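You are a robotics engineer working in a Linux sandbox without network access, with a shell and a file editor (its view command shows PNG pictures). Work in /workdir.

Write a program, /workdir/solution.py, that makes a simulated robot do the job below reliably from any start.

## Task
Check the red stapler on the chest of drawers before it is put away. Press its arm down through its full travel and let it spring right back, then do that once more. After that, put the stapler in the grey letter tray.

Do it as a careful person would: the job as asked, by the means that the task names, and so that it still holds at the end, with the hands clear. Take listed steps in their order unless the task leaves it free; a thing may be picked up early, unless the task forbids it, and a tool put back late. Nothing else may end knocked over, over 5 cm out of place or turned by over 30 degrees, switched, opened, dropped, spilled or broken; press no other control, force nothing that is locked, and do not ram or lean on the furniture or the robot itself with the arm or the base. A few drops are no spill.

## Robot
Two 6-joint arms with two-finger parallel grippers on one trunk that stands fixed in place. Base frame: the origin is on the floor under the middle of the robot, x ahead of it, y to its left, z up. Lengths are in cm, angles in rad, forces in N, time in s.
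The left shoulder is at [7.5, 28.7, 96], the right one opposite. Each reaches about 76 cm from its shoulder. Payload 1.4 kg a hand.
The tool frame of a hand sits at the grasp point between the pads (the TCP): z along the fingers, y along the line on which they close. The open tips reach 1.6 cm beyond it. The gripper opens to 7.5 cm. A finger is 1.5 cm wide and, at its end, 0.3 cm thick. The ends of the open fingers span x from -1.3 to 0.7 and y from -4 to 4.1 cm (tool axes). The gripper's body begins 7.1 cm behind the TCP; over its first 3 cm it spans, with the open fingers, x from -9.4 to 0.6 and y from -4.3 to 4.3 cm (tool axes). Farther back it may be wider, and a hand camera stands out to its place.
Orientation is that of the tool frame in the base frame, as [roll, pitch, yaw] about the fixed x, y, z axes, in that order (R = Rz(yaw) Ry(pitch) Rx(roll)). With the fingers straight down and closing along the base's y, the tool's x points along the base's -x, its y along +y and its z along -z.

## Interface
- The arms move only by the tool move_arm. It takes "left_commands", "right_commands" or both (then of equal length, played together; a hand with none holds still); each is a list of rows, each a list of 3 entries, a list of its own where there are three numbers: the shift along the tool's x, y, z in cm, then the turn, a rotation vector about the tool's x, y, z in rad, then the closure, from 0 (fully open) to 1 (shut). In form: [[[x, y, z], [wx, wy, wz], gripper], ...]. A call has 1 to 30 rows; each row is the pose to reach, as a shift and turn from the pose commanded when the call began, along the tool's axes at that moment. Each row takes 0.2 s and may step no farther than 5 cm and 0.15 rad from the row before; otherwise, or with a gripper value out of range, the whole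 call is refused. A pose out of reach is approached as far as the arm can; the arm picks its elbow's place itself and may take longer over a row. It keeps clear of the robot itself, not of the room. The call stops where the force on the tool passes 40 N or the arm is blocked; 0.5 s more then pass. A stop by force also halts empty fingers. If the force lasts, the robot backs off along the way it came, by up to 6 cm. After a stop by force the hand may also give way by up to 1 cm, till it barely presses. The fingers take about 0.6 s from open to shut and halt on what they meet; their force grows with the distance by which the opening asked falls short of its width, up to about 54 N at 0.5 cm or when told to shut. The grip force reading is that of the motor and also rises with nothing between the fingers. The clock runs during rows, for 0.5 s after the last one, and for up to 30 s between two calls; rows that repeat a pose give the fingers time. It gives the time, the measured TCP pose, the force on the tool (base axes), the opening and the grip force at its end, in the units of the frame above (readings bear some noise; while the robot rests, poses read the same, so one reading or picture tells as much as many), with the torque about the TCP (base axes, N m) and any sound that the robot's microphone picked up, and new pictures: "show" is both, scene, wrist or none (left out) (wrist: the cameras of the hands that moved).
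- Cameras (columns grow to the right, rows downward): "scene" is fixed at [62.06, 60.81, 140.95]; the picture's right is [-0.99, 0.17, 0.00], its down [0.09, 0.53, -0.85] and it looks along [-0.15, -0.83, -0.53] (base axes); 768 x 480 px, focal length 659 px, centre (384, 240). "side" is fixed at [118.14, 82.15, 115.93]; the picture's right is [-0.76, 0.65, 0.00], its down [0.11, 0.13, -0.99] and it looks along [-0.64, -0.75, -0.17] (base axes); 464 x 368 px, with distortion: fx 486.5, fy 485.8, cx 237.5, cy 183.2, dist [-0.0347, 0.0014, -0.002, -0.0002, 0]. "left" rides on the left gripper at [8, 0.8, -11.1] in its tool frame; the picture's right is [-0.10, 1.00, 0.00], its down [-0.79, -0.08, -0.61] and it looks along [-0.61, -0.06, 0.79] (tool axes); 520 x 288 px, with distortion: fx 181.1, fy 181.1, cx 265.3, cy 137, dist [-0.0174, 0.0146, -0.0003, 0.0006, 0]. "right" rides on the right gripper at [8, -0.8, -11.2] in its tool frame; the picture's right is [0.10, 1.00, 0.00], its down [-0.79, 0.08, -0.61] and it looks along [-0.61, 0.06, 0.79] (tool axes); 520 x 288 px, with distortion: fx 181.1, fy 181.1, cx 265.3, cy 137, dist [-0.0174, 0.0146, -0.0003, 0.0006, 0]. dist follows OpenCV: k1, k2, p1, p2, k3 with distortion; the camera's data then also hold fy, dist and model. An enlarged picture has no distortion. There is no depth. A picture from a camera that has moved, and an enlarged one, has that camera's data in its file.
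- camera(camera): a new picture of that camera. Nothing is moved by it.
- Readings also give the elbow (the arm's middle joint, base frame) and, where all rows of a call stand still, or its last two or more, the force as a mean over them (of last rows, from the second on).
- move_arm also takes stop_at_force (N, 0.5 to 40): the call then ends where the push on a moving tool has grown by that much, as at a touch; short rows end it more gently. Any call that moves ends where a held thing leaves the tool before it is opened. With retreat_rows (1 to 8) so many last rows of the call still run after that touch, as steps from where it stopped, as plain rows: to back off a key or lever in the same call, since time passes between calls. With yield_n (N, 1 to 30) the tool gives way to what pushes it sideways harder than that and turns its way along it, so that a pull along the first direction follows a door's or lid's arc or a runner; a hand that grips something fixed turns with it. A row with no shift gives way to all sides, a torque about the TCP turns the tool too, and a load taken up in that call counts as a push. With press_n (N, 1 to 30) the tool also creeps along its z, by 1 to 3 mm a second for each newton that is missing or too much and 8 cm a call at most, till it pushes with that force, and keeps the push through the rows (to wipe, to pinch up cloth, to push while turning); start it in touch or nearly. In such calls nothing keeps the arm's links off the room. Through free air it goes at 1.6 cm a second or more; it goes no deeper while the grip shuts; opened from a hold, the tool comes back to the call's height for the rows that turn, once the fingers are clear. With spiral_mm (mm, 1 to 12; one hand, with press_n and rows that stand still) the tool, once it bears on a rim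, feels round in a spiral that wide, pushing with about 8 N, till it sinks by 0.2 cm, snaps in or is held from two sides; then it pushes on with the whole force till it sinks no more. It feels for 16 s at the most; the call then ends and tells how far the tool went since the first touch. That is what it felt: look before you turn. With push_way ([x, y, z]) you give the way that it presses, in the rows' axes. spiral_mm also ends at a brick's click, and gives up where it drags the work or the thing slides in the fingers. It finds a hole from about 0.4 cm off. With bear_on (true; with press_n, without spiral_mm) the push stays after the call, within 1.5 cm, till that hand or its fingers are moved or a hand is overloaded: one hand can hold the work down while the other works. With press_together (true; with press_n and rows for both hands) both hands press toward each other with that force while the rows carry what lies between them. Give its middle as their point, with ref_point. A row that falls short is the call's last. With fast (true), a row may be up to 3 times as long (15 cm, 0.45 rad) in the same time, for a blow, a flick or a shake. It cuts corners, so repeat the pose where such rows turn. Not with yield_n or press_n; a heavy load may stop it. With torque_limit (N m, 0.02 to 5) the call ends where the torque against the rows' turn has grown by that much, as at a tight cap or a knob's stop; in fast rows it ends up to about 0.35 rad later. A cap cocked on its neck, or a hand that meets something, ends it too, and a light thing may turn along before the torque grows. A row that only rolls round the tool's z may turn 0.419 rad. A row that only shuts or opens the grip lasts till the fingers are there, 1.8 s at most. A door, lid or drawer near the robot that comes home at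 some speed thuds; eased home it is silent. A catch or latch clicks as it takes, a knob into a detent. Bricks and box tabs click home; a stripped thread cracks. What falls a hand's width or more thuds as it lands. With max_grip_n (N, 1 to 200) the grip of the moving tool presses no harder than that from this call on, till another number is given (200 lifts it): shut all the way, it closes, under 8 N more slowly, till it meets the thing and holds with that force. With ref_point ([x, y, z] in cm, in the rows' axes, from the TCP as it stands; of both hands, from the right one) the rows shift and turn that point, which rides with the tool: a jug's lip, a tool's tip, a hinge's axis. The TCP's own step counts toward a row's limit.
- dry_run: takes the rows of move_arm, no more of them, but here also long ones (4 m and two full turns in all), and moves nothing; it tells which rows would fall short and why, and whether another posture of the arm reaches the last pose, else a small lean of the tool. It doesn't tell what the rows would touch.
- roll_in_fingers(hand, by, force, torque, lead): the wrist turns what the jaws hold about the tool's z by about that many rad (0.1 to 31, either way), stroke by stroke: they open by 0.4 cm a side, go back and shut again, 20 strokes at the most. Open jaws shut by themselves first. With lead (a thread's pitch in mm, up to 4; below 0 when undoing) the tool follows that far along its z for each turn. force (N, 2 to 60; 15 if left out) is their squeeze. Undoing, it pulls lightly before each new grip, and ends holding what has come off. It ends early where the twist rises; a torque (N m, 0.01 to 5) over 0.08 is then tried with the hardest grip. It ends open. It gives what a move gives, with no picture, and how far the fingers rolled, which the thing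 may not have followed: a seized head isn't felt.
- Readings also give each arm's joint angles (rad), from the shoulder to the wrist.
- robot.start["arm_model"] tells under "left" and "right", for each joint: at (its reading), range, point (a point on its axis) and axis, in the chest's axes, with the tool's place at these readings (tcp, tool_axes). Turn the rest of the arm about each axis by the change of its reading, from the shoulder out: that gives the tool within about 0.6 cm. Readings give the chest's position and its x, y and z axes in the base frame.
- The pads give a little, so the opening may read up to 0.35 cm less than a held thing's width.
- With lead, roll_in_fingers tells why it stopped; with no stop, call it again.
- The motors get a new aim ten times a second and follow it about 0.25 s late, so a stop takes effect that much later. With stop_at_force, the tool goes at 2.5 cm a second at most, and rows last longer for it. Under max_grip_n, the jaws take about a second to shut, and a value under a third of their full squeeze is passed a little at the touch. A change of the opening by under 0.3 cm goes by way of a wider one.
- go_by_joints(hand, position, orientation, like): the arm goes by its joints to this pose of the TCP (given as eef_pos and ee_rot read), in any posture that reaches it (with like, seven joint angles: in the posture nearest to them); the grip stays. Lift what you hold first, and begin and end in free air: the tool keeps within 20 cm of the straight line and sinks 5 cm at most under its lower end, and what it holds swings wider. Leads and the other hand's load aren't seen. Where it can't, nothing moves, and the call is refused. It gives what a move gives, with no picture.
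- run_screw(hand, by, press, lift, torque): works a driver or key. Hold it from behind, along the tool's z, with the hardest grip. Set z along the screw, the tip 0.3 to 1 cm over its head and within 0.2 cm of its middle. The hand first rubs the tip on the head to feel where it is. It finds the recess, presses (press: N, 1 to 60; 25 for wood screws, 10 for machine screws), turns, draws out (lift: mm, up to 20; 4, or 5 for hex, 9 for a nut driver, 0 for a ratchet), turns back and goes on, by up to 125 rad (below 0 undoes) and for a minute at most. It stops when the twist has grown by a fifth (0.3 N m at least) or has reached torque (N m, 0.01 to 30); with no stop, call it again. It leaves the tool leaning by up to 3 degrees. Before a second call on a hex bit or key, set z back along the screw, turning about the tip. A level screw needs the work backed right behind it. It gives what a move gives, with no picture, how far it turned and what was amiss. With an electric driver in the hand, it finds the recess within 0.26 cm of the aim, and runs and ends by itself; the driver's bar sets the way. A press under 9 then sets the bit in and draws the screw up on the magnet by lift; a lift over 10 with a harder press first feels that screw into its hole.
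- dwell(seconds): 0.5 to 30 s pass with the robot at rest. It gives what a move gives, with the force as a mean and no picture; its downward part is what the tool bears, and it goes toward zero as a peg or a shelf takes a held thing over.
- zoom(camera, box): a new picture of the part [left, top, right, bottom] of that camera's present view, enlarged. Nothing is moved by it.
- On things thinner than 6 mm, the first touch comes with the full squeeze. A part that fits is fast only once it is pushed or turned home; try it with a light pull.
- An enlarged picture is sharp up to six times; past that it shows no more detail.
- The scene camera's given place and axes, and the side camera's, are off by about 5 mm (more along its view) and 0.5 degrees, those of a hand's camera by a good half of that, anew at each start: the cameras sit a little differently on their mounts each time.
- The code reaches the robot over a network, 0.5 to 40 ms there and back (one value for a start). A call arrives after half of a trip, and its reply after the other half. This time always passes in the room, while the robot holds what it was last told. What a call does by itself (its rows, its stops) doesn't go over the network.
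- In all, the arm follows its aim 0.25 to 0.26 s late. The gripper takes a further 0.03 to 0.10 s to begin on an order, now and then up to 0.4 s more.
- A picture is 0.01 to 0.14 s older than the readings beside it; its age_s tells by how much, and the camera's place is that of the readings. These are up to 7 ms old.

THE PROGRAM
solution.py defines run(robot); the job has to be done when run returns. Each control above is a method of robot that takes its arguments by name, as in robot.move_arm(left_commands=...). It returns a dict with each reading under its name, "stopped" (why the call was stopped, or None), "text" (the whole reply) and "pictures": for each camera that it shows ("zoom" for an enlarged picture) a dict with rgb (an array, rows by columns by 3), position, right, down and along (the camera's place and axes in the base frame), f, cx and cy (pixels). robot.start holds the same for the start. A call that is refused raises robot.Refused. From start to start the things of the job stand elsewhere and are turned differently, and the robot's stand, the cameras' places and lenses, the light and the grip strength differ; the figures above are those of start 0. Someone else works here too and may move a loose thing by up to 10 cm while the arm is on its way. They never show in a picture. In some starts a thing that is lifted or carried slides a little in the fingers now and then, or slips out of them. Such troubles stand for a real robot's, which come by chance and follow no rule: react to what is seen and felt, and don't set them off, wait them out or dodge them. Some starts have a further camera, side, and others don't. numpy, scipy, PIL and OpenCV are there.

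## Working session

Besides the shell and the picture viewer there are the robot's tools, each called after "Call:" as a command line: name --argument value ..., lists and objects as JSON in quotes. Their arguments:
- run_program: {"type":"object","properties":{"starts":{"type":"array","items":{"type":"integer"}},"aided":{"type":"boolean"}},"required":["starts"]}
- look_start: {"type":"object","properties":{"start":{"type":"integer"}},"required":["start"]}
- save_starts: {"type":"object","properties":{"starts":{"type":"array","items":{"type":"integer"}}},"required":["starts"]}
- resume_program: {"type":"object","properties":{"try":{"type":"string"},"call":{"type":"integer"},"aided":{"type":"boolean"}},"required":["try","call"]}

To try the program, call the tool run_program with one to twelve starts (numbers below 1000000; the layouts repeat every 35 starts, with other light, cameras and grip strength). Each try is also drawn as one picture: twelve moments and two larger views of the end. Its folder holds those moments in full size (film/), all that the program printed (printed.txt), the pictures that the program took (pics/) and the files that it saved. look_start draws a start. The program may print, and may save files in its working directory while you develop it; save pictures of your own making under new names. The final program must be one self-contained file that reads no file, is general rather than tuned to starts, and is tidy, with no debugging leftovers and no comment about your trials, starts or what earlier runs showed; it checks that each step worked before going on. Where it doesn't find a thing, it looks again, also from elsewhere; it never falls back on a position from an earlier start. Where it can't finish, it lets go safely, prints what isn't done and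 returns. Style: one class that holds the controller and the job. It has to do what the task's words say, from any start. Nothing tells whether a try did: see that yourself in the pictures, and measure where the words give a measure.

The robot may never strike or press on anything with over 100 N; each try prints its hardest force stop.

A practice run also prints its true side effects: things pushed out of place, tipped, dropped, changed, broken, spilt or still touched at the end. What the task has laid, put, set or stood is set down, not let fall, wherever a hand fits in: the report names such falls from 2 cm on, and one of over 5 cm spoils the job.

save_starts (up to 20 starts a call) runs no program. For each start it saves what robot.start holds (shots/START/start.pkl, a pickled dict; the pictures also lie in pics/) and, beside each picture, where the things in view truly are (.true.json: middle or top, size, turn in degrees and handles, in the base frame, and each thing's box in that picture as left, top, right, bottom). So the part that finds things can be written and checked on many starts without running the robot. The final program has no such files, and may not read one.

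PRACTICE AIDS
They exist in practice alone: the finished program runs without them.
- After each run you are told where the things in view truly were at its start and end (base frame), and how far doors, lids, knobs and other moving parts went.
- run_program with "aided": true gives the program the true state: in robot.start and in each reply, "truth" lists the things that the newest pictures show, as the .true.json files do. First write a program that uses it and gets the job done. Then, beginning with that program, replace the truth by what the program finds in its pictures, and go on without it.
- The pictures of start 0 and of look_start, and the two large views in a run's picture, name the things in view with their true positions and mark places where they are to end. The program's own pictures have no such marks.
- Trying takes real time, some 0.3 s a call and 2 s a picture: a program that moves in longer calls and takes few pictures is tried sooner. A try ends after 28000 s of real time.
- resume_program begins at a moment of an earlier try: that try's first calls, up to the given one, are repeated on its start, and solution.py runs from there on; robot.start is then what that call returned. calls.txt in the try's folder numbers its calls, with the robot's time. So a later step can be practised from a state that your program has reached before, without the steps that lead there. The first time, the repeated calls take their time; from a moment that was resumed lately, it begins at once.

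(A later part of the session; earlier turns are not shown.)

```bash
cd /workdir/dev && cat p1_head.py p2_see.py
```

```text
"""Press the red stapler's arm down twice, then set the stapler into the grey letter tray.

Lengths are in cm and angles in rad. A pose is a place and a matrix whose columns are its axes.
The stapler's origin is the middle of its sole, with x toward its nose and z up.
"""
import contextlib

import cv2
import numpy as np
from scipy.optimize import least_squares
from scipy.spatial.transform import Rotation

UP = np.array([0.0, 0.0, 1.0])
LEVEL = np.array([1.0, 1.0, 0.0])
TOP = 80.0  # height of the chest of drawers
TRAVEL_HEIGHT = TOP + 19.0  # the hand clears what stands on the chest

# The letter tray: half width and length, heights over the chest, half width of its open end.
TRAY_HALF = np.array([12.6, 17.1])
TRAY_WALL, TRAY_LIP, TRAY_FLOOR = 6.5, 1.2, 0.4
TRAY_MOUTH = 9.7

# The stapler's red arm as cross sections: x, half width, underside, top.
ARM_SECTIONS = np.array([
    (-7.02, 0.87, 3.22, 3.84), (-6.65, 1.59, 2.55, 4.01), (-6.06, 1.73, 2.39, 4.14),
    (-2.84, 1.82, 3.06, 4.88), (0.63, 1.82, 3.56, 5.47), (3.33, 1.83, 3.90, 5.64),
    (5.54, 1.74, 4.04, 5.58), (6.56, 1.55, 4.16, 5.52), (7.09, 0.75, 4.57, 5.44)])
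ARM_MIDDLE = np.array([0.0, 0.0, 4.2])
HINGE = np.array([-5.9, 0.0, 2.4])
FULL_TRAVEL = np.radians(9)
STAPLER_HALF = np.array([7.5, 1.9])
STAPLER_WEIGHT = 2.3  # N
PRESS_TORQUE = 50.0  # N cm about the hinge, to begin with
RED, DULL = 0.35, 0.1  # the redness of brown wood lies between these

FINGERTIP = np.array([0.2, 0.0, 1.4])  # centre of the rounded end of the shut fingers
FULL_OPENING = 7.5
JOINT_STIFFNESS = (8000, 8000, 8000, 8000, 1100, 1000, 1000)  # N cm per rad
# How far the joints may stand from their readings, and a fixed camera's places from the true ones.
HAND_DOUBT = np.array([0.012, 0.024, 0.0, 0.022, 0.04, 0.035, 0.047, 1.0, 1.0, 0.3])


# ---------------------------------------------------------------- geometry

def turn(vector):
    return Rotation.from_rotvec(vector).as_matrix()


def turn_of(matrix):
    return Rotation.from_matrix(matrix).as_rotvec()


def grid(*axes):
    return np.stack(np.meshgrid(*axes, indexing="ij"), -1).reshape(-1, len(axes)).astype(float)


def eased(count):
    """Shares from 0 to 1 that start and end slowly."""
    time = np.linspace(0, 1, count + 1)[1:]
    return time ** 2 * (3 - 2 * time)


def level_way(yaw):
    return np.stack([np.cos(yaw), np.sin(yaw), np.zeros_like(yaw)], -1)


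def yaw_of(way):
    return np.arctan2(way[..., 1], way[..., 0])


def tool_axes(heading, lean):
    """Fingers down, leaning forward toward the heading, and closing level across it."""
    ahead = level_way(heading)
    lean = np.asarray(lean)[..., None]
    z = ahead * np.sin(lean) - UP * np.cos(lean)
    y = np.cross(UP, ahead)
    return np.stack([np.cross(y, z), y, z], -1)


def seen_from(spot, points):
    """Level coordinates of points in the frame of something at spot = (x, y, yaw)."""
    return (points[..., :2] - spot[:2]) @ turn(UP * spot[2])[:2, :2]


def outside_box(flat, half):
    """Signed level distance from the outline of a rectangle."""
    over = np.abs(flat) - half
    return np.linalg.norm(np.maximum(over, 0), axis=-1) + np.minimum(over.max(-1), 0)


# ---------------------------------------------------------------- pictures

def red_patches(rgb, redness):
    """What is plainly red, grown out to the next sharp edge so that a pale sheen is taken in."""
    plain = (redness > RED).astype(np.uint8)
    beyond = (redness < DULL) | (cv2.dilate(plain, np.ones((21, 21), np.uint8)) == 0)
    labels = np.where(beyond, 1, 2 * cv2.erode(plain, np.ones((3, 3), np.uint8))).astype(np.int32)
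    cv2.watershed(rgb.astype(np.uint8), labels)
    return np.pad(labels[1:-1, 1:-1] != 1, 1).astype(np.uint8)


def make_view(picture):
    """A picture freed of distortion, with its camera and maps of what is red and what is not red at all."""
    view = {key: np.asarray(picture[key], float) for key in ("position", "right", "down", "along")}
    f, cx, cy = (float(picture[key]) for key in ("f", "cx", "cy"))
    rgb = np.ascontiguousarray(picture["rgb"], np.float32)
    if picture.get("dist") is not None:
        lens = np.array([[f, 0, cx], [0, picture.get("fy", f), cy], [0, 0, 1]])
        ideal = np.array([[f, 0, cx], [0, f, cy], [0, 0, 1]])
        maps = cv2.initUndistortRectifyMap(lens, np.asarray(picture["dist"], float), None, ideal,
                                           rgb.shape[1::-1], cv2.CV_32FC1)
        rgb = cv2.remap(rgb, *maps, cv2.INTER_LINEAR, borderMode=cv2.BORDER_REPLICATE)
    rgb = cv2.GaussianBlur(rgb, (0, 0), 0.8)
    redness = (rgb[..., 0] - rgb[..., 1:].max(-1)) / (rgb[..., 0] + 12)
    return dict(view, f=f, cx=cx, cy=cy, rgb=rgb, red=red_patches(rgb, redness), dull=redness < DULL)


def alike(before, now):
    """Whether two views show the same, brightness apart."""
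    change = np.log(now["rgb"].mean(-1) + 20) - np.log(before["rgb"].mean(-1) + 20)
    return np.mean(np.abs(change - np.median(change)) > 0.15) < 0.004


def project(view, points):
    offset = points - view["position"]
    depth = np.maximum(offset @ view["along"], 0.5)
    return np.stack([view["cx"] + view["f"] * (offset @ view["right"]) / depth,
                     view["cy"] + view["f"] * (offset @ view["down"]) / depth], -1)


def on_level(view, pixels, height):
    """Where the rays through the pixels meet a level plane."""
    rays = view["along"] + (pixels - [view["cx"], view["cy"]]) / view["f"] @ [view["right"], view["down"]]
    return view["position"] + rays * (height - view["position"][2]) / np.minimum(rays[:, 2:], -1e-3)


def sample(image, pixels, outside, *layer):
    col, row = np.moveaxis(np.rint(pixels).astype(int), -1, 0)
    rows, cols = image.shape[:2]
    inside = (col >= 0) & (col < cols) & (row >= 0) & (row < rows)
    return np.where(inside, image[(row.clip(0, rows - 1), col.clip(0, cols - 1), *layer)], outside)


# ---------------------------------------------------------------- seeing the tray

def tray_edges():
    """Points on the tray's rim, foot, lip and slots, and the direction of the edge at each."""
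    side, end = TRAY_HALF
    lines = [((-TRAY_MOUTH, -end, TRAY_LIP), (TRAY_MOUTH, -end, TRAY_LIP), 8)]
    lines += [((-side, end, z), (side, end, z), 10) for z in (0.2, TRAY_WALL)]
    for s in (-1, 1):
        lines += [((s * side, -end, z), (s * side, end, z), 14) for z in (0.2, TRAY_WALL)]
        lines += [((s * side, y, 2), (s * side, y, 5), 1) for y in np.linspace(-13, 13, 8)]
        lines += [((s * TRAY_MOUTH, -end, TRAY_WALL), (s * side, -end, TRAY_WALL), 1),
                  ((s * TRAY_MOUTH, -end, TRAY_LIP), (s * TRAY_MOUTH, -end, TRAY_WALL), 2)]
    points, ways = [], []
    for first, last, count in lines:
        span = np.subtract(last, first)
        points += [first + span * (i + 0.5) / count for i in range(count)]
        ways += [span / np.linalg.norm(span)] * count
    return np.array(points), np.array(ways)


TRAY_POINTS, TRAY_WAYS = tray_edges()
TRAY_INSIDE = grid([-6, 0, 6], [-10, -3, 3, 10], [TRAY_FLOOR])


def stood_at(points, spots):
    """The points of a thing that stands on the chest, for each of the spots (x, y, yaw)."""
    c, s = np.cos(spots[:, 2:]), np.sin(spots[:, 2:])
    x, y, z = points.T
    return np.stack([spots[:, :1] + c * x - s * y, spots[:, 1:2] + s * x + c * y, TOP + z + 0 * c], -1)


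def edge_distances(view):
    """Each pixel's distance from the nearest edge, for twelve directions of edge."""
    level = cv2.GaussianBlur(np.log(view["rgb"] + 20), (0, 0), 0.6)
    gx, gy = (cv2.Sobel(level, cv2.CV_32F, *order) for order in ((1, 0), (0, 1)))
    strongest = np.hypot(gx, gy).argmax(-1)[..., None]
    gx, gy = (1000 * np.take_along_axis(g, strongest, -1)[..., 0] for g in (gx, gy))
    grain = max(float(np.median(np.hypot(gx, gy))), 8.0)
    edges = cv2.Canny(gx.astype(np.int16), gy.astype(np.int16), 2.2 * grain, 4 * grain, L2gradient=True) > 0
    way = np.arctan2(gx, -gy)
    layers = [~(edges & (np.abs(np.sin(way - k * np.pi / 12)) < 0.3)) for k in range(12)]
    return np.stack([cv2.distanceTransform(layer.astype(np.uint8), cv2.DIST_L2, 3) for layer in layers], -1)


def tray_match(view, distances, spots, slack):
    """From 0 to 1: how well a tray at each spot explains the picture's edges and grey."""
    pixels = project(view, stood_at(TRAY_POINTS, spots))
    ways = project(view, stood_at(TRAY_POINTS + TRAY_WAYS, spots)) - pixels
    gaps = sample(distances, pixels, 99, np.rint(yaw_of(ways) * 12 / np.pi).astype(int) % 12)
    per_cm = view["f"] / np.linalg.norm(stood_at(np.zeros((1, 3)), spots) - view["position"], axis=-1)
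    on_edges = np.exp(-0.5 * (gaps / (slack * per_cm + 0.5)) ** 2).mean(1)
    grey = sample(view["dull"], project(view, stood_at(TRAY_INSIDE, spots)), False).mean(1)
    return on_edges * (0.5 + 0.5 * grey)


def refine_tray(view, distances, spot, steps):
    around = grid(*[np.arange(-2, 3)] * 3) * [1, 1, 0.04]
    for step in steps:
        spots = spot + step * around
        matches = tray_match(view, distances, spots, max(0.7 * step, 0.25))
        spot = spots[matches.argmax()]
    return matches.max(), spot


def find_tray(view, known=None):
    """The match and spot of the tray. A known spot stands unless another fits clearly better."""
    distances = edge_distances(view)
    places = grid(np.arange(26, 86, 2), np.arange(-44, 45, 2), [0])
    if known is not None:
        places = places[np.linalg.norm(places[:, :2] - known[:2], axis=1) < 15]
    rough = []
    for yaw in np.arange(0, 2 * np.pi, np.pi / 24):
        spots = places + [0, 0, yaw]
        matches = tray_match(view, distances, spots, 1.0)
        rough += [(matches[i], spots[i]) for i in np.argsort(-matches)[:2]]
    rough.sort(key=lambda found: -found[0])
    match, spot = max((refine_tray(view, distances, spot + [0, 0, flip], (1.0, 0.5, 0.25))
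                       for _, spot in rough[:12] for flip in (0, np.pi)), key=lambda found: found[0])
    if known is not None:
        still = refine_tray(view, distances, known, (0.15,))[0]
        if still > match - 0.1:
            return still, known
    return match, spot


def tray_unchanged(spot, before, now):
    """Whether a later view still shows a fair share of the tray's sharpest marks just where they were."""
    greys = [np.log(view["rgb"].mean(-1) + 20) for view in (before, now)]
    outline = cv2.convexHull(project(before, stood_at(TRAY_POINTS, spot[None]))[0].astype(np.int32))
    region = cv2.fillConvexPoly(np.zeros(greys[0].shape, np.uint8), outline, 1)
    marks = cv2.goodFeaturesToTrack(greys[0], 60, 0.01, 5, mask=region)[:, 0].tolist()
    patches = [[cv2.getRectSubPix(grey, (9, 9), mark) for grey in greys] for mark in marks]
    return np.mean([cv2.matchTemplate(*pair, cv2.TM_CCOEFF_NORMED)[0, 0] > 0.88 for pair in patches]) > 0.2


# ---------------------------------------------------------------- seeing the stapler

def arm_surface():
    x, half, low, high = ARM_SECTIONS.T[..., None]
    angle = np.linspace(0, 2 * np.pi, 20, endpoint=False)
    power = np.where(np.sin(angle) > 0, 0.4, 0.81)
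    y, z = (np.sign(part) * np.abs(part) ** power for part in (np.cos(angle), np.sin(angle)))
    return np.stack([x + 0 * y, half * y, (high + low) / 2 + (high - low) / 2 * z], -1)


ARM_SURFACE = arm_surface()
MAGAZINE = np.vstack([grid([-3.3], [-1.15, 1.15], [1.6, 2.85]), grid([7.3], [-1.15, 1.15], [2.7, 3.9])])
BASE_POINTS = np.vstack([grid(np.linspace(-6.5, 6.5, 14), [-1.6, 0, 1.6], [0.6]),
                         grid([-6, -5], [-1, 1], [1.3, 2.0])])

# How far a fit may stray from its guess: x, y, z, turns about x, y, z, the arm's travel, apparent size.
FROM_AFAR = np.diag([4.0, 4.0, 0.05, 0.01, 0.01, 0.5, 0.0, 0.012])
IN_FINGERS = np.diag([0.8, 0.8, 0.8, 0.08, 0.08, 0.08, 0.0, 0.0])
ONLY_TRAVEL = np.diag([0.1, 0.1, 0.02, 0.004, 0.004, 0.01, 0.15, 0.0])


def middle_of(stapler):
    return stapler["place"] + stapler["axes"] @ ARM_MIDDLE


def stapler_at(middle, axes):
    return dict(place=middle - axes @ ARM_MIDDLE, axes=axes, travel=0.0, size=1.0)


def relative(stapler, place, axes):
    return stapler_at(axes.T @ (middle_of(stapler) - place), axes.T @ stapler["axes"])


def carried(held, place, axes):
    return stapler_at(place + axes @ middle_of(held), axes @ held["axes"])


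def across(stapler):
    return np.cross(UP, stapler["axes"][:, 0])


def on_its_side(stapler):
    return abs(stapler["axes"][2, 1]) > 0.7


def hold_of(held, lying):
    """For a held stapler that is to lie as it did: the tool's lean, the TCP's height over the ground,
    and how far ahead of the TCP the stapler's middle is."""
    up, fingers, tcp = lying["axes"][2], held["axes"][2], -held["place"] @ held["axes"]
    return np.array([np.arctan2(abs(fingers[0]), -fingers @ up), tcp @ up + STAPLER_HALF[1] * abs(up[1]),
                     -tcp[0] * np.sign(fingers[0])])


def red_outlines(view):
    outlines = cv2.findContours(view["red"], cv2.RETR_EXTERNAL, cv2.CHAIN_APPROX_NONE)[0]
    limit = np.array(view["red"].shape[::-1]) - 2
    free = [o[((o > 1) & (o < limit)).all(-1)] for o in outlines if cv2.contourArea(o) > 60]
    return [outline.astype(float) for outline in free if len(outline) > 30]


def arm_pieces(view, stapler):
    """Three convex polygons that make up the red arm's silhouette; seen from below, a fourth that hides it."""
    def polygon(points):
        points = (points.reshape(-1, 3) - HINGE) @ swing.T + HINGE
        points = ARM_MIDDLE + (points - ARM_MIDDLE) * stapler["size"]
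        pixels = project(view, points @ stapler["axes"].T + stapler["place"])
        return pixels[cv2.convexHull(pixels.astype(np.float32), returnPoints=False)[:, 0]]

    swing = turn([0, stapler["travel"], 0])
    x, y, z = (view["position"] - middle_of(stapler)) @ stapler["axes"]
    hiding = [MAGAZINE] if z - 0.14 * x < 0.3 * abs(y) else []
    return [polygon(part) for part in (ARM_SURFACE[:4], ARM_SURFACE[3:6], ARM_SURFACE[5:], *hiding)]


def silhouette(view, pieces):
    shape = np.zeros_like(view["red"])
    for piece, red in zip(pieces, (1, 1, 1, 0)):
        cv2.fillConvexPoly(shape, np.rint(piece.clip(-9999, 9999)).astype(np.int32), red)
    return shape


def red_share(view, stapler):
    """How much of the place where the stapler's arm should be is red."""
    shape = silhouette(view, arm_pieces(view, stapler))
    return (view["red"] & shape).sum() / max(shape.sum(), 1)


def outside_pieces(pieces, pixels):
    gaps = []
    for corners in pieces:
        sides = np.roll(corners, -1, 0) - corners
        normals = sides[:, ::-1] * [1, -1] / (np.linalg.norm(sides, axis=1, keepdims=True) + 1e-9)
        gaps.append((pixels @ normals.T - (corners * normals).sum(1)).max(1))
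    return np.max([np.min(gaps[:3], 0), *np.negative(gaps[3:])], 0) + 0.5


def fit_stapler(view, outline, guess, doubt):
    """Move a guessed stapler until its red arm fits the outline, and rate the result."""
    pixels = outline[np.linspace(0, len(outline) - 1, 100).astype(int)]
    noise = 0.4 + 0.04 * view["f"] / np.linalg.norm(middle_of(guess) - view["position"])

    def changed(change):
        change = doubt @ change
        return dict(stapler_at(middle_of(guess) + change[:3], turn(change[3:6]) @ guess["axes"]),
                    travel=guess["travel"] + change[6], size=guess["size"] + change[7])

    def misfit(change, width):
        gaps = outside_pieces(arm_pieces(view, changed(change)), pixels) / (noise * width)
        return np.r_[0.5 * np.sign(gaps) * np.sqrt(np.log1p(gaps ** 2)), change]

    change = np.zeros(doubt.shape[1])
    for width in (12, 3, 1):
        solved = least_squares(misfit, change, args=(width,), max_nfev=15, ftol=1e-3)
        change = solved.x
    stapler = changed(change)
    pieces = arm_pieces(view, stapler)
    shape = silhouette(view, pieces)
    red = (view["red"] & shape) > 0
    base = project(view, BASE_POINTS @ stapler["axes"].T + stapler["place"])
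    base = base[sample(shape, base, 1) == 0]
    shade = view["rgb"][..., 0]
    dark = np.mean(sample(shade, base, 255) < 0.3 * np.median(shade[red])) if red.any() and len(base) else 0.0
    area = sum(cv2.contourArea(piece.astype(np.float32)) for piece in pieces[:3])
    return dict(stapler, change=change, cost=solved.cost, dark_base=dark, filled=red_share(view, stapler),
                in_view=silhouette(view, pieces[:3]).sum() / (1 + area),
                on_edge=np.mean(np.abs(outside_pieces(pieces, pixels)) < 2 * noise))


def refit_stapler(view, known, doubt):
    """Fit a known stapler to all the red around it; None if too much of it is hidden."""
    pieces = arm_pieces(view, known)
    near = [outline for outline in red_outlines(view) if outside_pieces(pieces, outline).min() < 5]
    fit = fit_stapler(view, np.vstack(near), known, doubt) if near else None
    return fit if fit and fit["filled"] > 0.6 and fit["on_edge"] > 0.55 else None


def badness(fit):
    return fit["cost"] + 30 * (1 - fit["dark_base"]) + 30 * (1 - fit["filled"])


def find_stapler(view):
    """The stapler, upright or on its side, that best fits a red patch on the chest, or None."""
    fits = []
    for outline in red_outlines(view):
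        for roll in (0, np.pi / 2, -np.pi / 2):
            flat = on_level(view, outline, TOP + (STAPLER_HALF[1] if roll else ARM_MIDDLE[2]))
            middle = flat.mean(0)
            if not (28 < middle[0] < 100 and abs(middle[1]) < 50):
                continue
            yaw = yaw_of(np.linalg.svd(flat - middle, full_matrices=False)[2][0])
            for flip in (0, np.pi):
                guess = stapler_at(middle, turn(UP * (yaw + flip)) @ turn([roll, 0, 0]))
                fits.append(fit_stapler(view, outline, guess, FROM_AFAR))
    fits = [fit for fit in fits if fit["filled"] > 0.72 and fit["in_view"] > 0.45 and fit["on_edge"] > 0.5]
    return min(fits, key=badness, default=None)
```

```bash
cd /workdir/dev && cat p3_plan.py
```

```text
# ---------------------------------------------------------------- reach and clearance

def pose_in(reading, hand):
    return (np.array(reading[f"{hand}_eef_pos"], float),
            Rotation.from_euler("xyz", reading[f"{hand}_ee_rot"]).as_matrix())


def joint_lines(model, angles):
    """Each joint's axis at these angles, with a point on it measured from the TCP."""
    rotation, shift, lines = np.eye(3), np.zeros(3), []
    for point, axis, change in zip(np.array(model["point"]), np.array(model["axis"]), np.subtract(angles, model["at"])):
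        lines.append((shift + rotation @ point, rotation @ axis))
        step = turn(change * axis)
        shift, rotation = shift + rotation @ (point - step @ point), rotation @ step
    return [(point - shift - rotation @ model["tcp"], axis) for point, axis in lines]


def error_modes(joints, point):
    """How a point, given from the TCP, shifts and turns with each of the errors in HAND_DOUBT."""
    by_joints = np.array([np.r_[np.cross(axis, point - on_axis), axis] for on_axis, axis in joints]).T
    return np.c_[by_joints, np.eye(6, 3)] * HAND_DOUBT


def bearing_down(joints, place, axes, force):
    """The command with which the soft arm, standing at this pose, pushes its fingertip straight down."""
    tip, shift = axes @ FINGERTIP, np.zeros(3)
    for (point, axis), stiffness in zip(joints[::-1], JOINT_STIFFNESS[::-1]):
        give = turn(axis * force * (axis @ np.cross(UP, tip - point)) / stiffness)
        shift, axes = point + give @ (shift - point), give @ axes
    return place + shift, axes


def arm_dimensions(start, hand):
    model = start["arm_model"][hand]
    joints = np.array(model["point"], float)
    roll = np.array(model["axis"][6])
    knuckle = joints[6] + roll * ((joints[5] - joints[6]) @ roll)
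    foot = np.r_[joints[0, :2], joints[1, 2]]
    return dict(shoulder=foot + start["chest position"],
                offset=np.linalg.norm(joints[1] - foot),
                upper=np.linalg.norm(joints[3] - joints[1]),
                fore=np.linalg.norm(joints[4] - joints[3]),
                wrist=np.linalg.norm(knuckle - joints[4]),
                knuckle=np.array(model["tool_axes"]) @ (knuckle - model["tcp"]),
                shift=np.zeros(3), skew=np.eye(3))


def as_read(arm, place, axes):
    """What the motors read when the hand truly stands at this pose."""
    return place + arm["shift"], arm["skew"] @ axes


def as_true(arm, place, axes):
    return place - arm["shift"], arm["skew"].T @ axes


def spare_reach(arm, place, axes):
    """Roughly how many cm a tool pose keeps from a stretched elbow, and from each of the wrist's stops."""
    place, axes = as_read(arm, place, axes)
    knuckle = place + axes @ arm["knuckle"] - arm["shoulder"]
    outward = level_way(yaw_of(knuckle))
    fingers = axes[..., 2]
    slope = np.arctan2((fingers * outward).sum(-1), -fingers[..., 2])
    out = (knuckle * outward).sum(-1) - arm["offset"] - arm["wrist"] * np.sin(slope)
    up = knuckle[..., 2] + arm["wrist"] * np.cos(slope)
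    span = np.hypot(out, up)
    bend = (span ** 2 + arm["fore"] ** 2 - arm["upper"] ** 2) / (2 * span * arm["fore"])
    pitch = np.arctan2(out, -up) - np.arccos(bend.clip(-1, 1)) - slope
    back = -outward * np.cos(slope)[..., None] - UP * np.sin(slope)[..., None]
    roll = np.arccos((axes[..., 0] * back).sum(-1).clip(-1, 1))
    stretch = arm["upper"] + arm["fore"] - 0.8 - span
    return np.array([stretch, 15 * (1.7 - pitch), 15 * (pitch + 1.2), 15 * (1.95 - roll)])


def within_reach(arm, place, axes):
    """The place, drawn toward the shoulder as far as it takes to reach it; with more to spare high up."""
    spare = np.interp(place[2] - TOP, [11, 17], [0, 2.5])
    inward = -level_way(yaw_of(place + axes @ arm["knuckle"] - arm["shoulder"]))
    places = place + np.arange(0, 25, 0.05)[:, None] * inward
    return places[np.argmax(spare_reach(arm, places, axes)[0] >= spare)]


def hand_balls(opening):
    """Balls (x, y, z, radius) in the tool frame that cover the fingers, the camera and its stalk."""
    balls = [(8.7, 0.9, -12.0, 1.7), (6.5, 0.7, -11.9, 0.8), (4.5, 0.5, -11.8, 0.8),
             (2.0, 0.3, -11.7, 0.8), (0.0, 0.0, -7.3, 1.0), (0.0, -4.0, -7.3, 1.0), (0.0, 4.0, -7.3, 1.0)]
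    for z, back, thickness in ((1.4, -1.0, 0.3), (-0.5, -2.0, 0.5), (-2.0, -2.8, 0.85), (-3.3, -3.8, 1.35),
                               (-4.5, -5.0, 1.85), (-5.7, -7.0, 2.3), (-6.8, -8.5, 2.35)):
        balls += [(x, side * (opening / 2 + thickness - 0.15), z, 0.15) for side in (-1, 1) for x in (0.8, back)]
    return np.array(balls)


def hand_points(place, axes, balls):
    return place[..., None, :] + balls[:, :3] @ np.swapaxes(axes, -1, -2)


def height_over_tray(axes):
    """The TCP's height at which the lowest part of the hand is level with the tray's rim."""
    balls = hand_balls(FULL_OPENING)
    return TOP + TRAY_WALL - np.min(balls[:, :3] @ axes[2] - balls[:, 3])


def room_around(place, axes, opening, tray):
    """Room between the hand and the tray's walls or the chest: for the camera, the fingers and their tips.
    Only the camera may reach down beyond a wall."""
    balls = hand_balls(opening)
    points = hand_points(place, axes, balls)
    over = points[..., 2] - TOP - TRAY_WALL
    own_side = np.sign(outside_box(seen_from(tray, place), TRAY_HALF))
    beside = own_side[..., None] * outside_box(seen_from(tray, points), TRAY_HALF)
    wall = np.hypot(beside, np.maximum(over, 0))
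    sizes = balls[:, 3] + 0.3
    camera = np.minimum((wall - sizes)[..., :4].min(-1), points[..., 0, 2] - TOP - balls[0, 3])
    fingers = (np.where(beside > 0, wall, np.maximum(beside, over)) - sizes)[..., 4:].min(-1)
    return camera, fingers, (beside - sizes)[..., balls[:, 2] > 0].min(-1)


def lacking(value, wanted):
    return np.maximum(wanted - value, 0) ** 2


def reach_cost(arm, place, axes, rise):
    spare = np.minimum(spare_reach(arm, place, axes), spare_reach(arm, place + rise * UP, axes)).min(0)
    return 0.4 * lacking(spare, 2.0) + 30 * lacking(spare, 0.3)


def arm_top(along):
    return np.interp(along, ARM_SECTIONS[:, 0], ARM_SECTIONS[:, 3])


def lookout_pose(arm, place):
    """Tool pose from which the hand's camera sees the whole of a stapler at this place."""
    heading = yaw_of(place - arm["shoulder"])
    return place * LEVEL - 6.0 * level_way(heading) + (TOP + 14.5) * UP, tool_axes(heading, 0.5)


def press_pose(stapler, style, travel=0.0):
    """Tool pose at which the shut fingers touch the top of the stapler's arm at this travel."""
    along, heading, lean, roll = np.moveaxis(style, -1, 0)
    axes = tool_axes(yaw_of(stapler["axes"][:, 0]) + heading, lean) @ turn(roll[..., None] * UP)
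    touch = (np.stack([along, 0 * along, arm_top(along) + 0.4], -1) - HINGE) @ turn([0, travel, 0]).T + HINGE
    return touch @ stapler["axes"].T + stapler["place"] - axes @ FINGERTIP, axes


def plan_press(arm, stapler, tray, margin):
    """Choose where on the arm to press, and the tool's heading from the nose, lean and roll."""
    styles = grid([2.2, 3.0, 3.8, 4.6], np.radians(np.arange(0, 360, 10)),
                  np.radians(np.arange(24, 80, 3)), np.radians([0, -25, 25, -50, 50]))
    place, axes = press_pose(stapler, styles)
    camera, fingers, _ = room_around(place - 2.0 * UP, axes, 0.0, tray)
    along, heading, lean, roll = styles.T
    cost = (reach_cost(arm, place, axes, 3.0) + lacking(camera, 3.0) + 20 * lacking(camera, 1.2)
            + lacking(fingers, margin) + 0.5 * (4.6 - along) ** 2
            + 4 * np.sin(heading) ** 2 + lean ** 2 + 2 * roll ** 2)
    return styles[cost.argmin()], cost.min()


def grip_pose(stapler, style):
    """Tool pose with the fingers on both sides of the stapler."""
    along, heading, lean, height, aside, tilt = np.moveaxis(style, -1, 0)
    nose = stapler["axes"][:, 0]
    place = np.stack([along, 0 * along, height], -1) @ stapler["axes"].T + stapler["place"]
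    return (place + aside[..., None] * across(stapler),
            turn(-tilt[..., None] * nose) @ tool_axes(yaw_of(nose) + heading, lean))


def plan_set_down(arm, tray, lean, height, aheads):
    """For each distance of the stapler's middle ahead of the TCP: the cost and the tool pose
    of the best spot in the tray."""
    spots = grid(np.arange(-8, 8.1, 1.0), np.arange(-12, 12.1, 1.5), np.radians(np.arange(-72, 73, 8)))
    place = np.c_[spots[:, :2] @ turn(UP * tray[2])[:2, :2].T + tray[:2],
                  np.full(len(spots), TOP + TRAY_FLOOR + height)]
    heading = yaw_of(place - arm["shoulder"]) + spots[:, 2]
    axes = tool_axes(heading, lean)
    camera, fingers, _ = room_around(place, axes, 6.0, tray)
    cost = (reach_cost(arm, place, axes, 5.0) + 0.6 * lacking(camera, 3.5) + 20 * lacking(camera, 1.2)
            + 0.6 * lacking(fingers, 2.5) + 0.003 * (spots[:, :2] ** 2).sum(1) + 0.3 * spots[:, 2] ** 2)
    plans = []
    for ahead in aheads:
        corners = grid([-1, 1], [-1, 1], [0]) * np.r_[STAPLER_HALF, 0] + [ahead, 0, 0]
        corners = hand_points(place, turn(heading[:, None] * UP), corners)
        room = -outside_box(seen_from(tray, corners), TRAY_HALF).max(1) - 0.3
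        total = cost + 0.6 * lacking(room, 4.0) + 20 * lacking(room, 1.8)
        best = total.argmin()
        plans.append((total[best], place[best], axes[best]))
    return plans


def plan_grip(arm, stapler, tray, margin):
    """Choose the grip that suits both pick and place: its place along the arm, heading, lean and height,
    and how far it keeps aside and tilts away from the tray's wall."""
    flanks = middle_of(stapler) + np.outer([-1, 1], across(stapler))
    away = 2 * np.abs(outside_box(seen_from(tray, flanks), TRAY_HALF)).argmax() - 1
    alongs = np.linspace(-4.5, 4.5, 7)
    along, end, skew, raised, aside, tilt = grid(
        alongs, [0, np.pi], np.radians(np.arange(-24, 25, 6)), [0, 0.5, 1.0],
        away * np.array([0, 0.4, 0.8, 1.2]), away * np.radians([0, 10, 20])).T
    if on_its_side(stapler):
        height, half_width, over_ground = arm_top(along) / 2, arm_top(along) / 2, STAPLER_HALF[1]
    else:
        height, half_width, over_ground = 3.3 + 0.08 * along + raised * (0.8 + 0.05 * along), STAPLER_HALF[1], 3.4
    play = (FULL_OPENING / 2 * np.cos(skew) * np.cos(tilt) - half_width
            - 2.2 * np.abs(skew) - 1.2 * np.abs(tilt) - np.abs(aside))
    awkward = (0.7 * lacking(play, 1.7) + 20 * lacking(play, 0.6)
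               + 12 * skew ** 2 + 10 * tilt ** 2 + 0.12 * along ** 2 + 0.5 * raised)
    plans = []
    for lean in np.radians(np.arange(21, 67, 3)):
        set_down = [plan[0] for plan in plan_set_down(arm, tray, lean, over_ground, alongs)]
        styles = np.c_[along, end + skew, np.full(len(end), lean), height, aside, tilt]
        place, axes = grip_pose(stapler, styles)
        camera, fingers, tips = room_around(place, axes, FULL_OPENING, tray)
        cost = (reach_cost(arm, place, axes, 5.0) + lacking(camera, 2.8) + 20 * lacking(camera, 1.0)
                + 1.5 * lacking(fingers, margin) + 15 * lacking(fingers, margin / 2) + 12 * lacking(tips, 0.9)
                + awkward + 0.5 * lean ** 2 + np.interp(-along * np.cos(end), alongs, set_down))
        plans.append((styles[cost.argmin()], cost.min()))
    return min(plans, key=lambda plan: plan[1])
```

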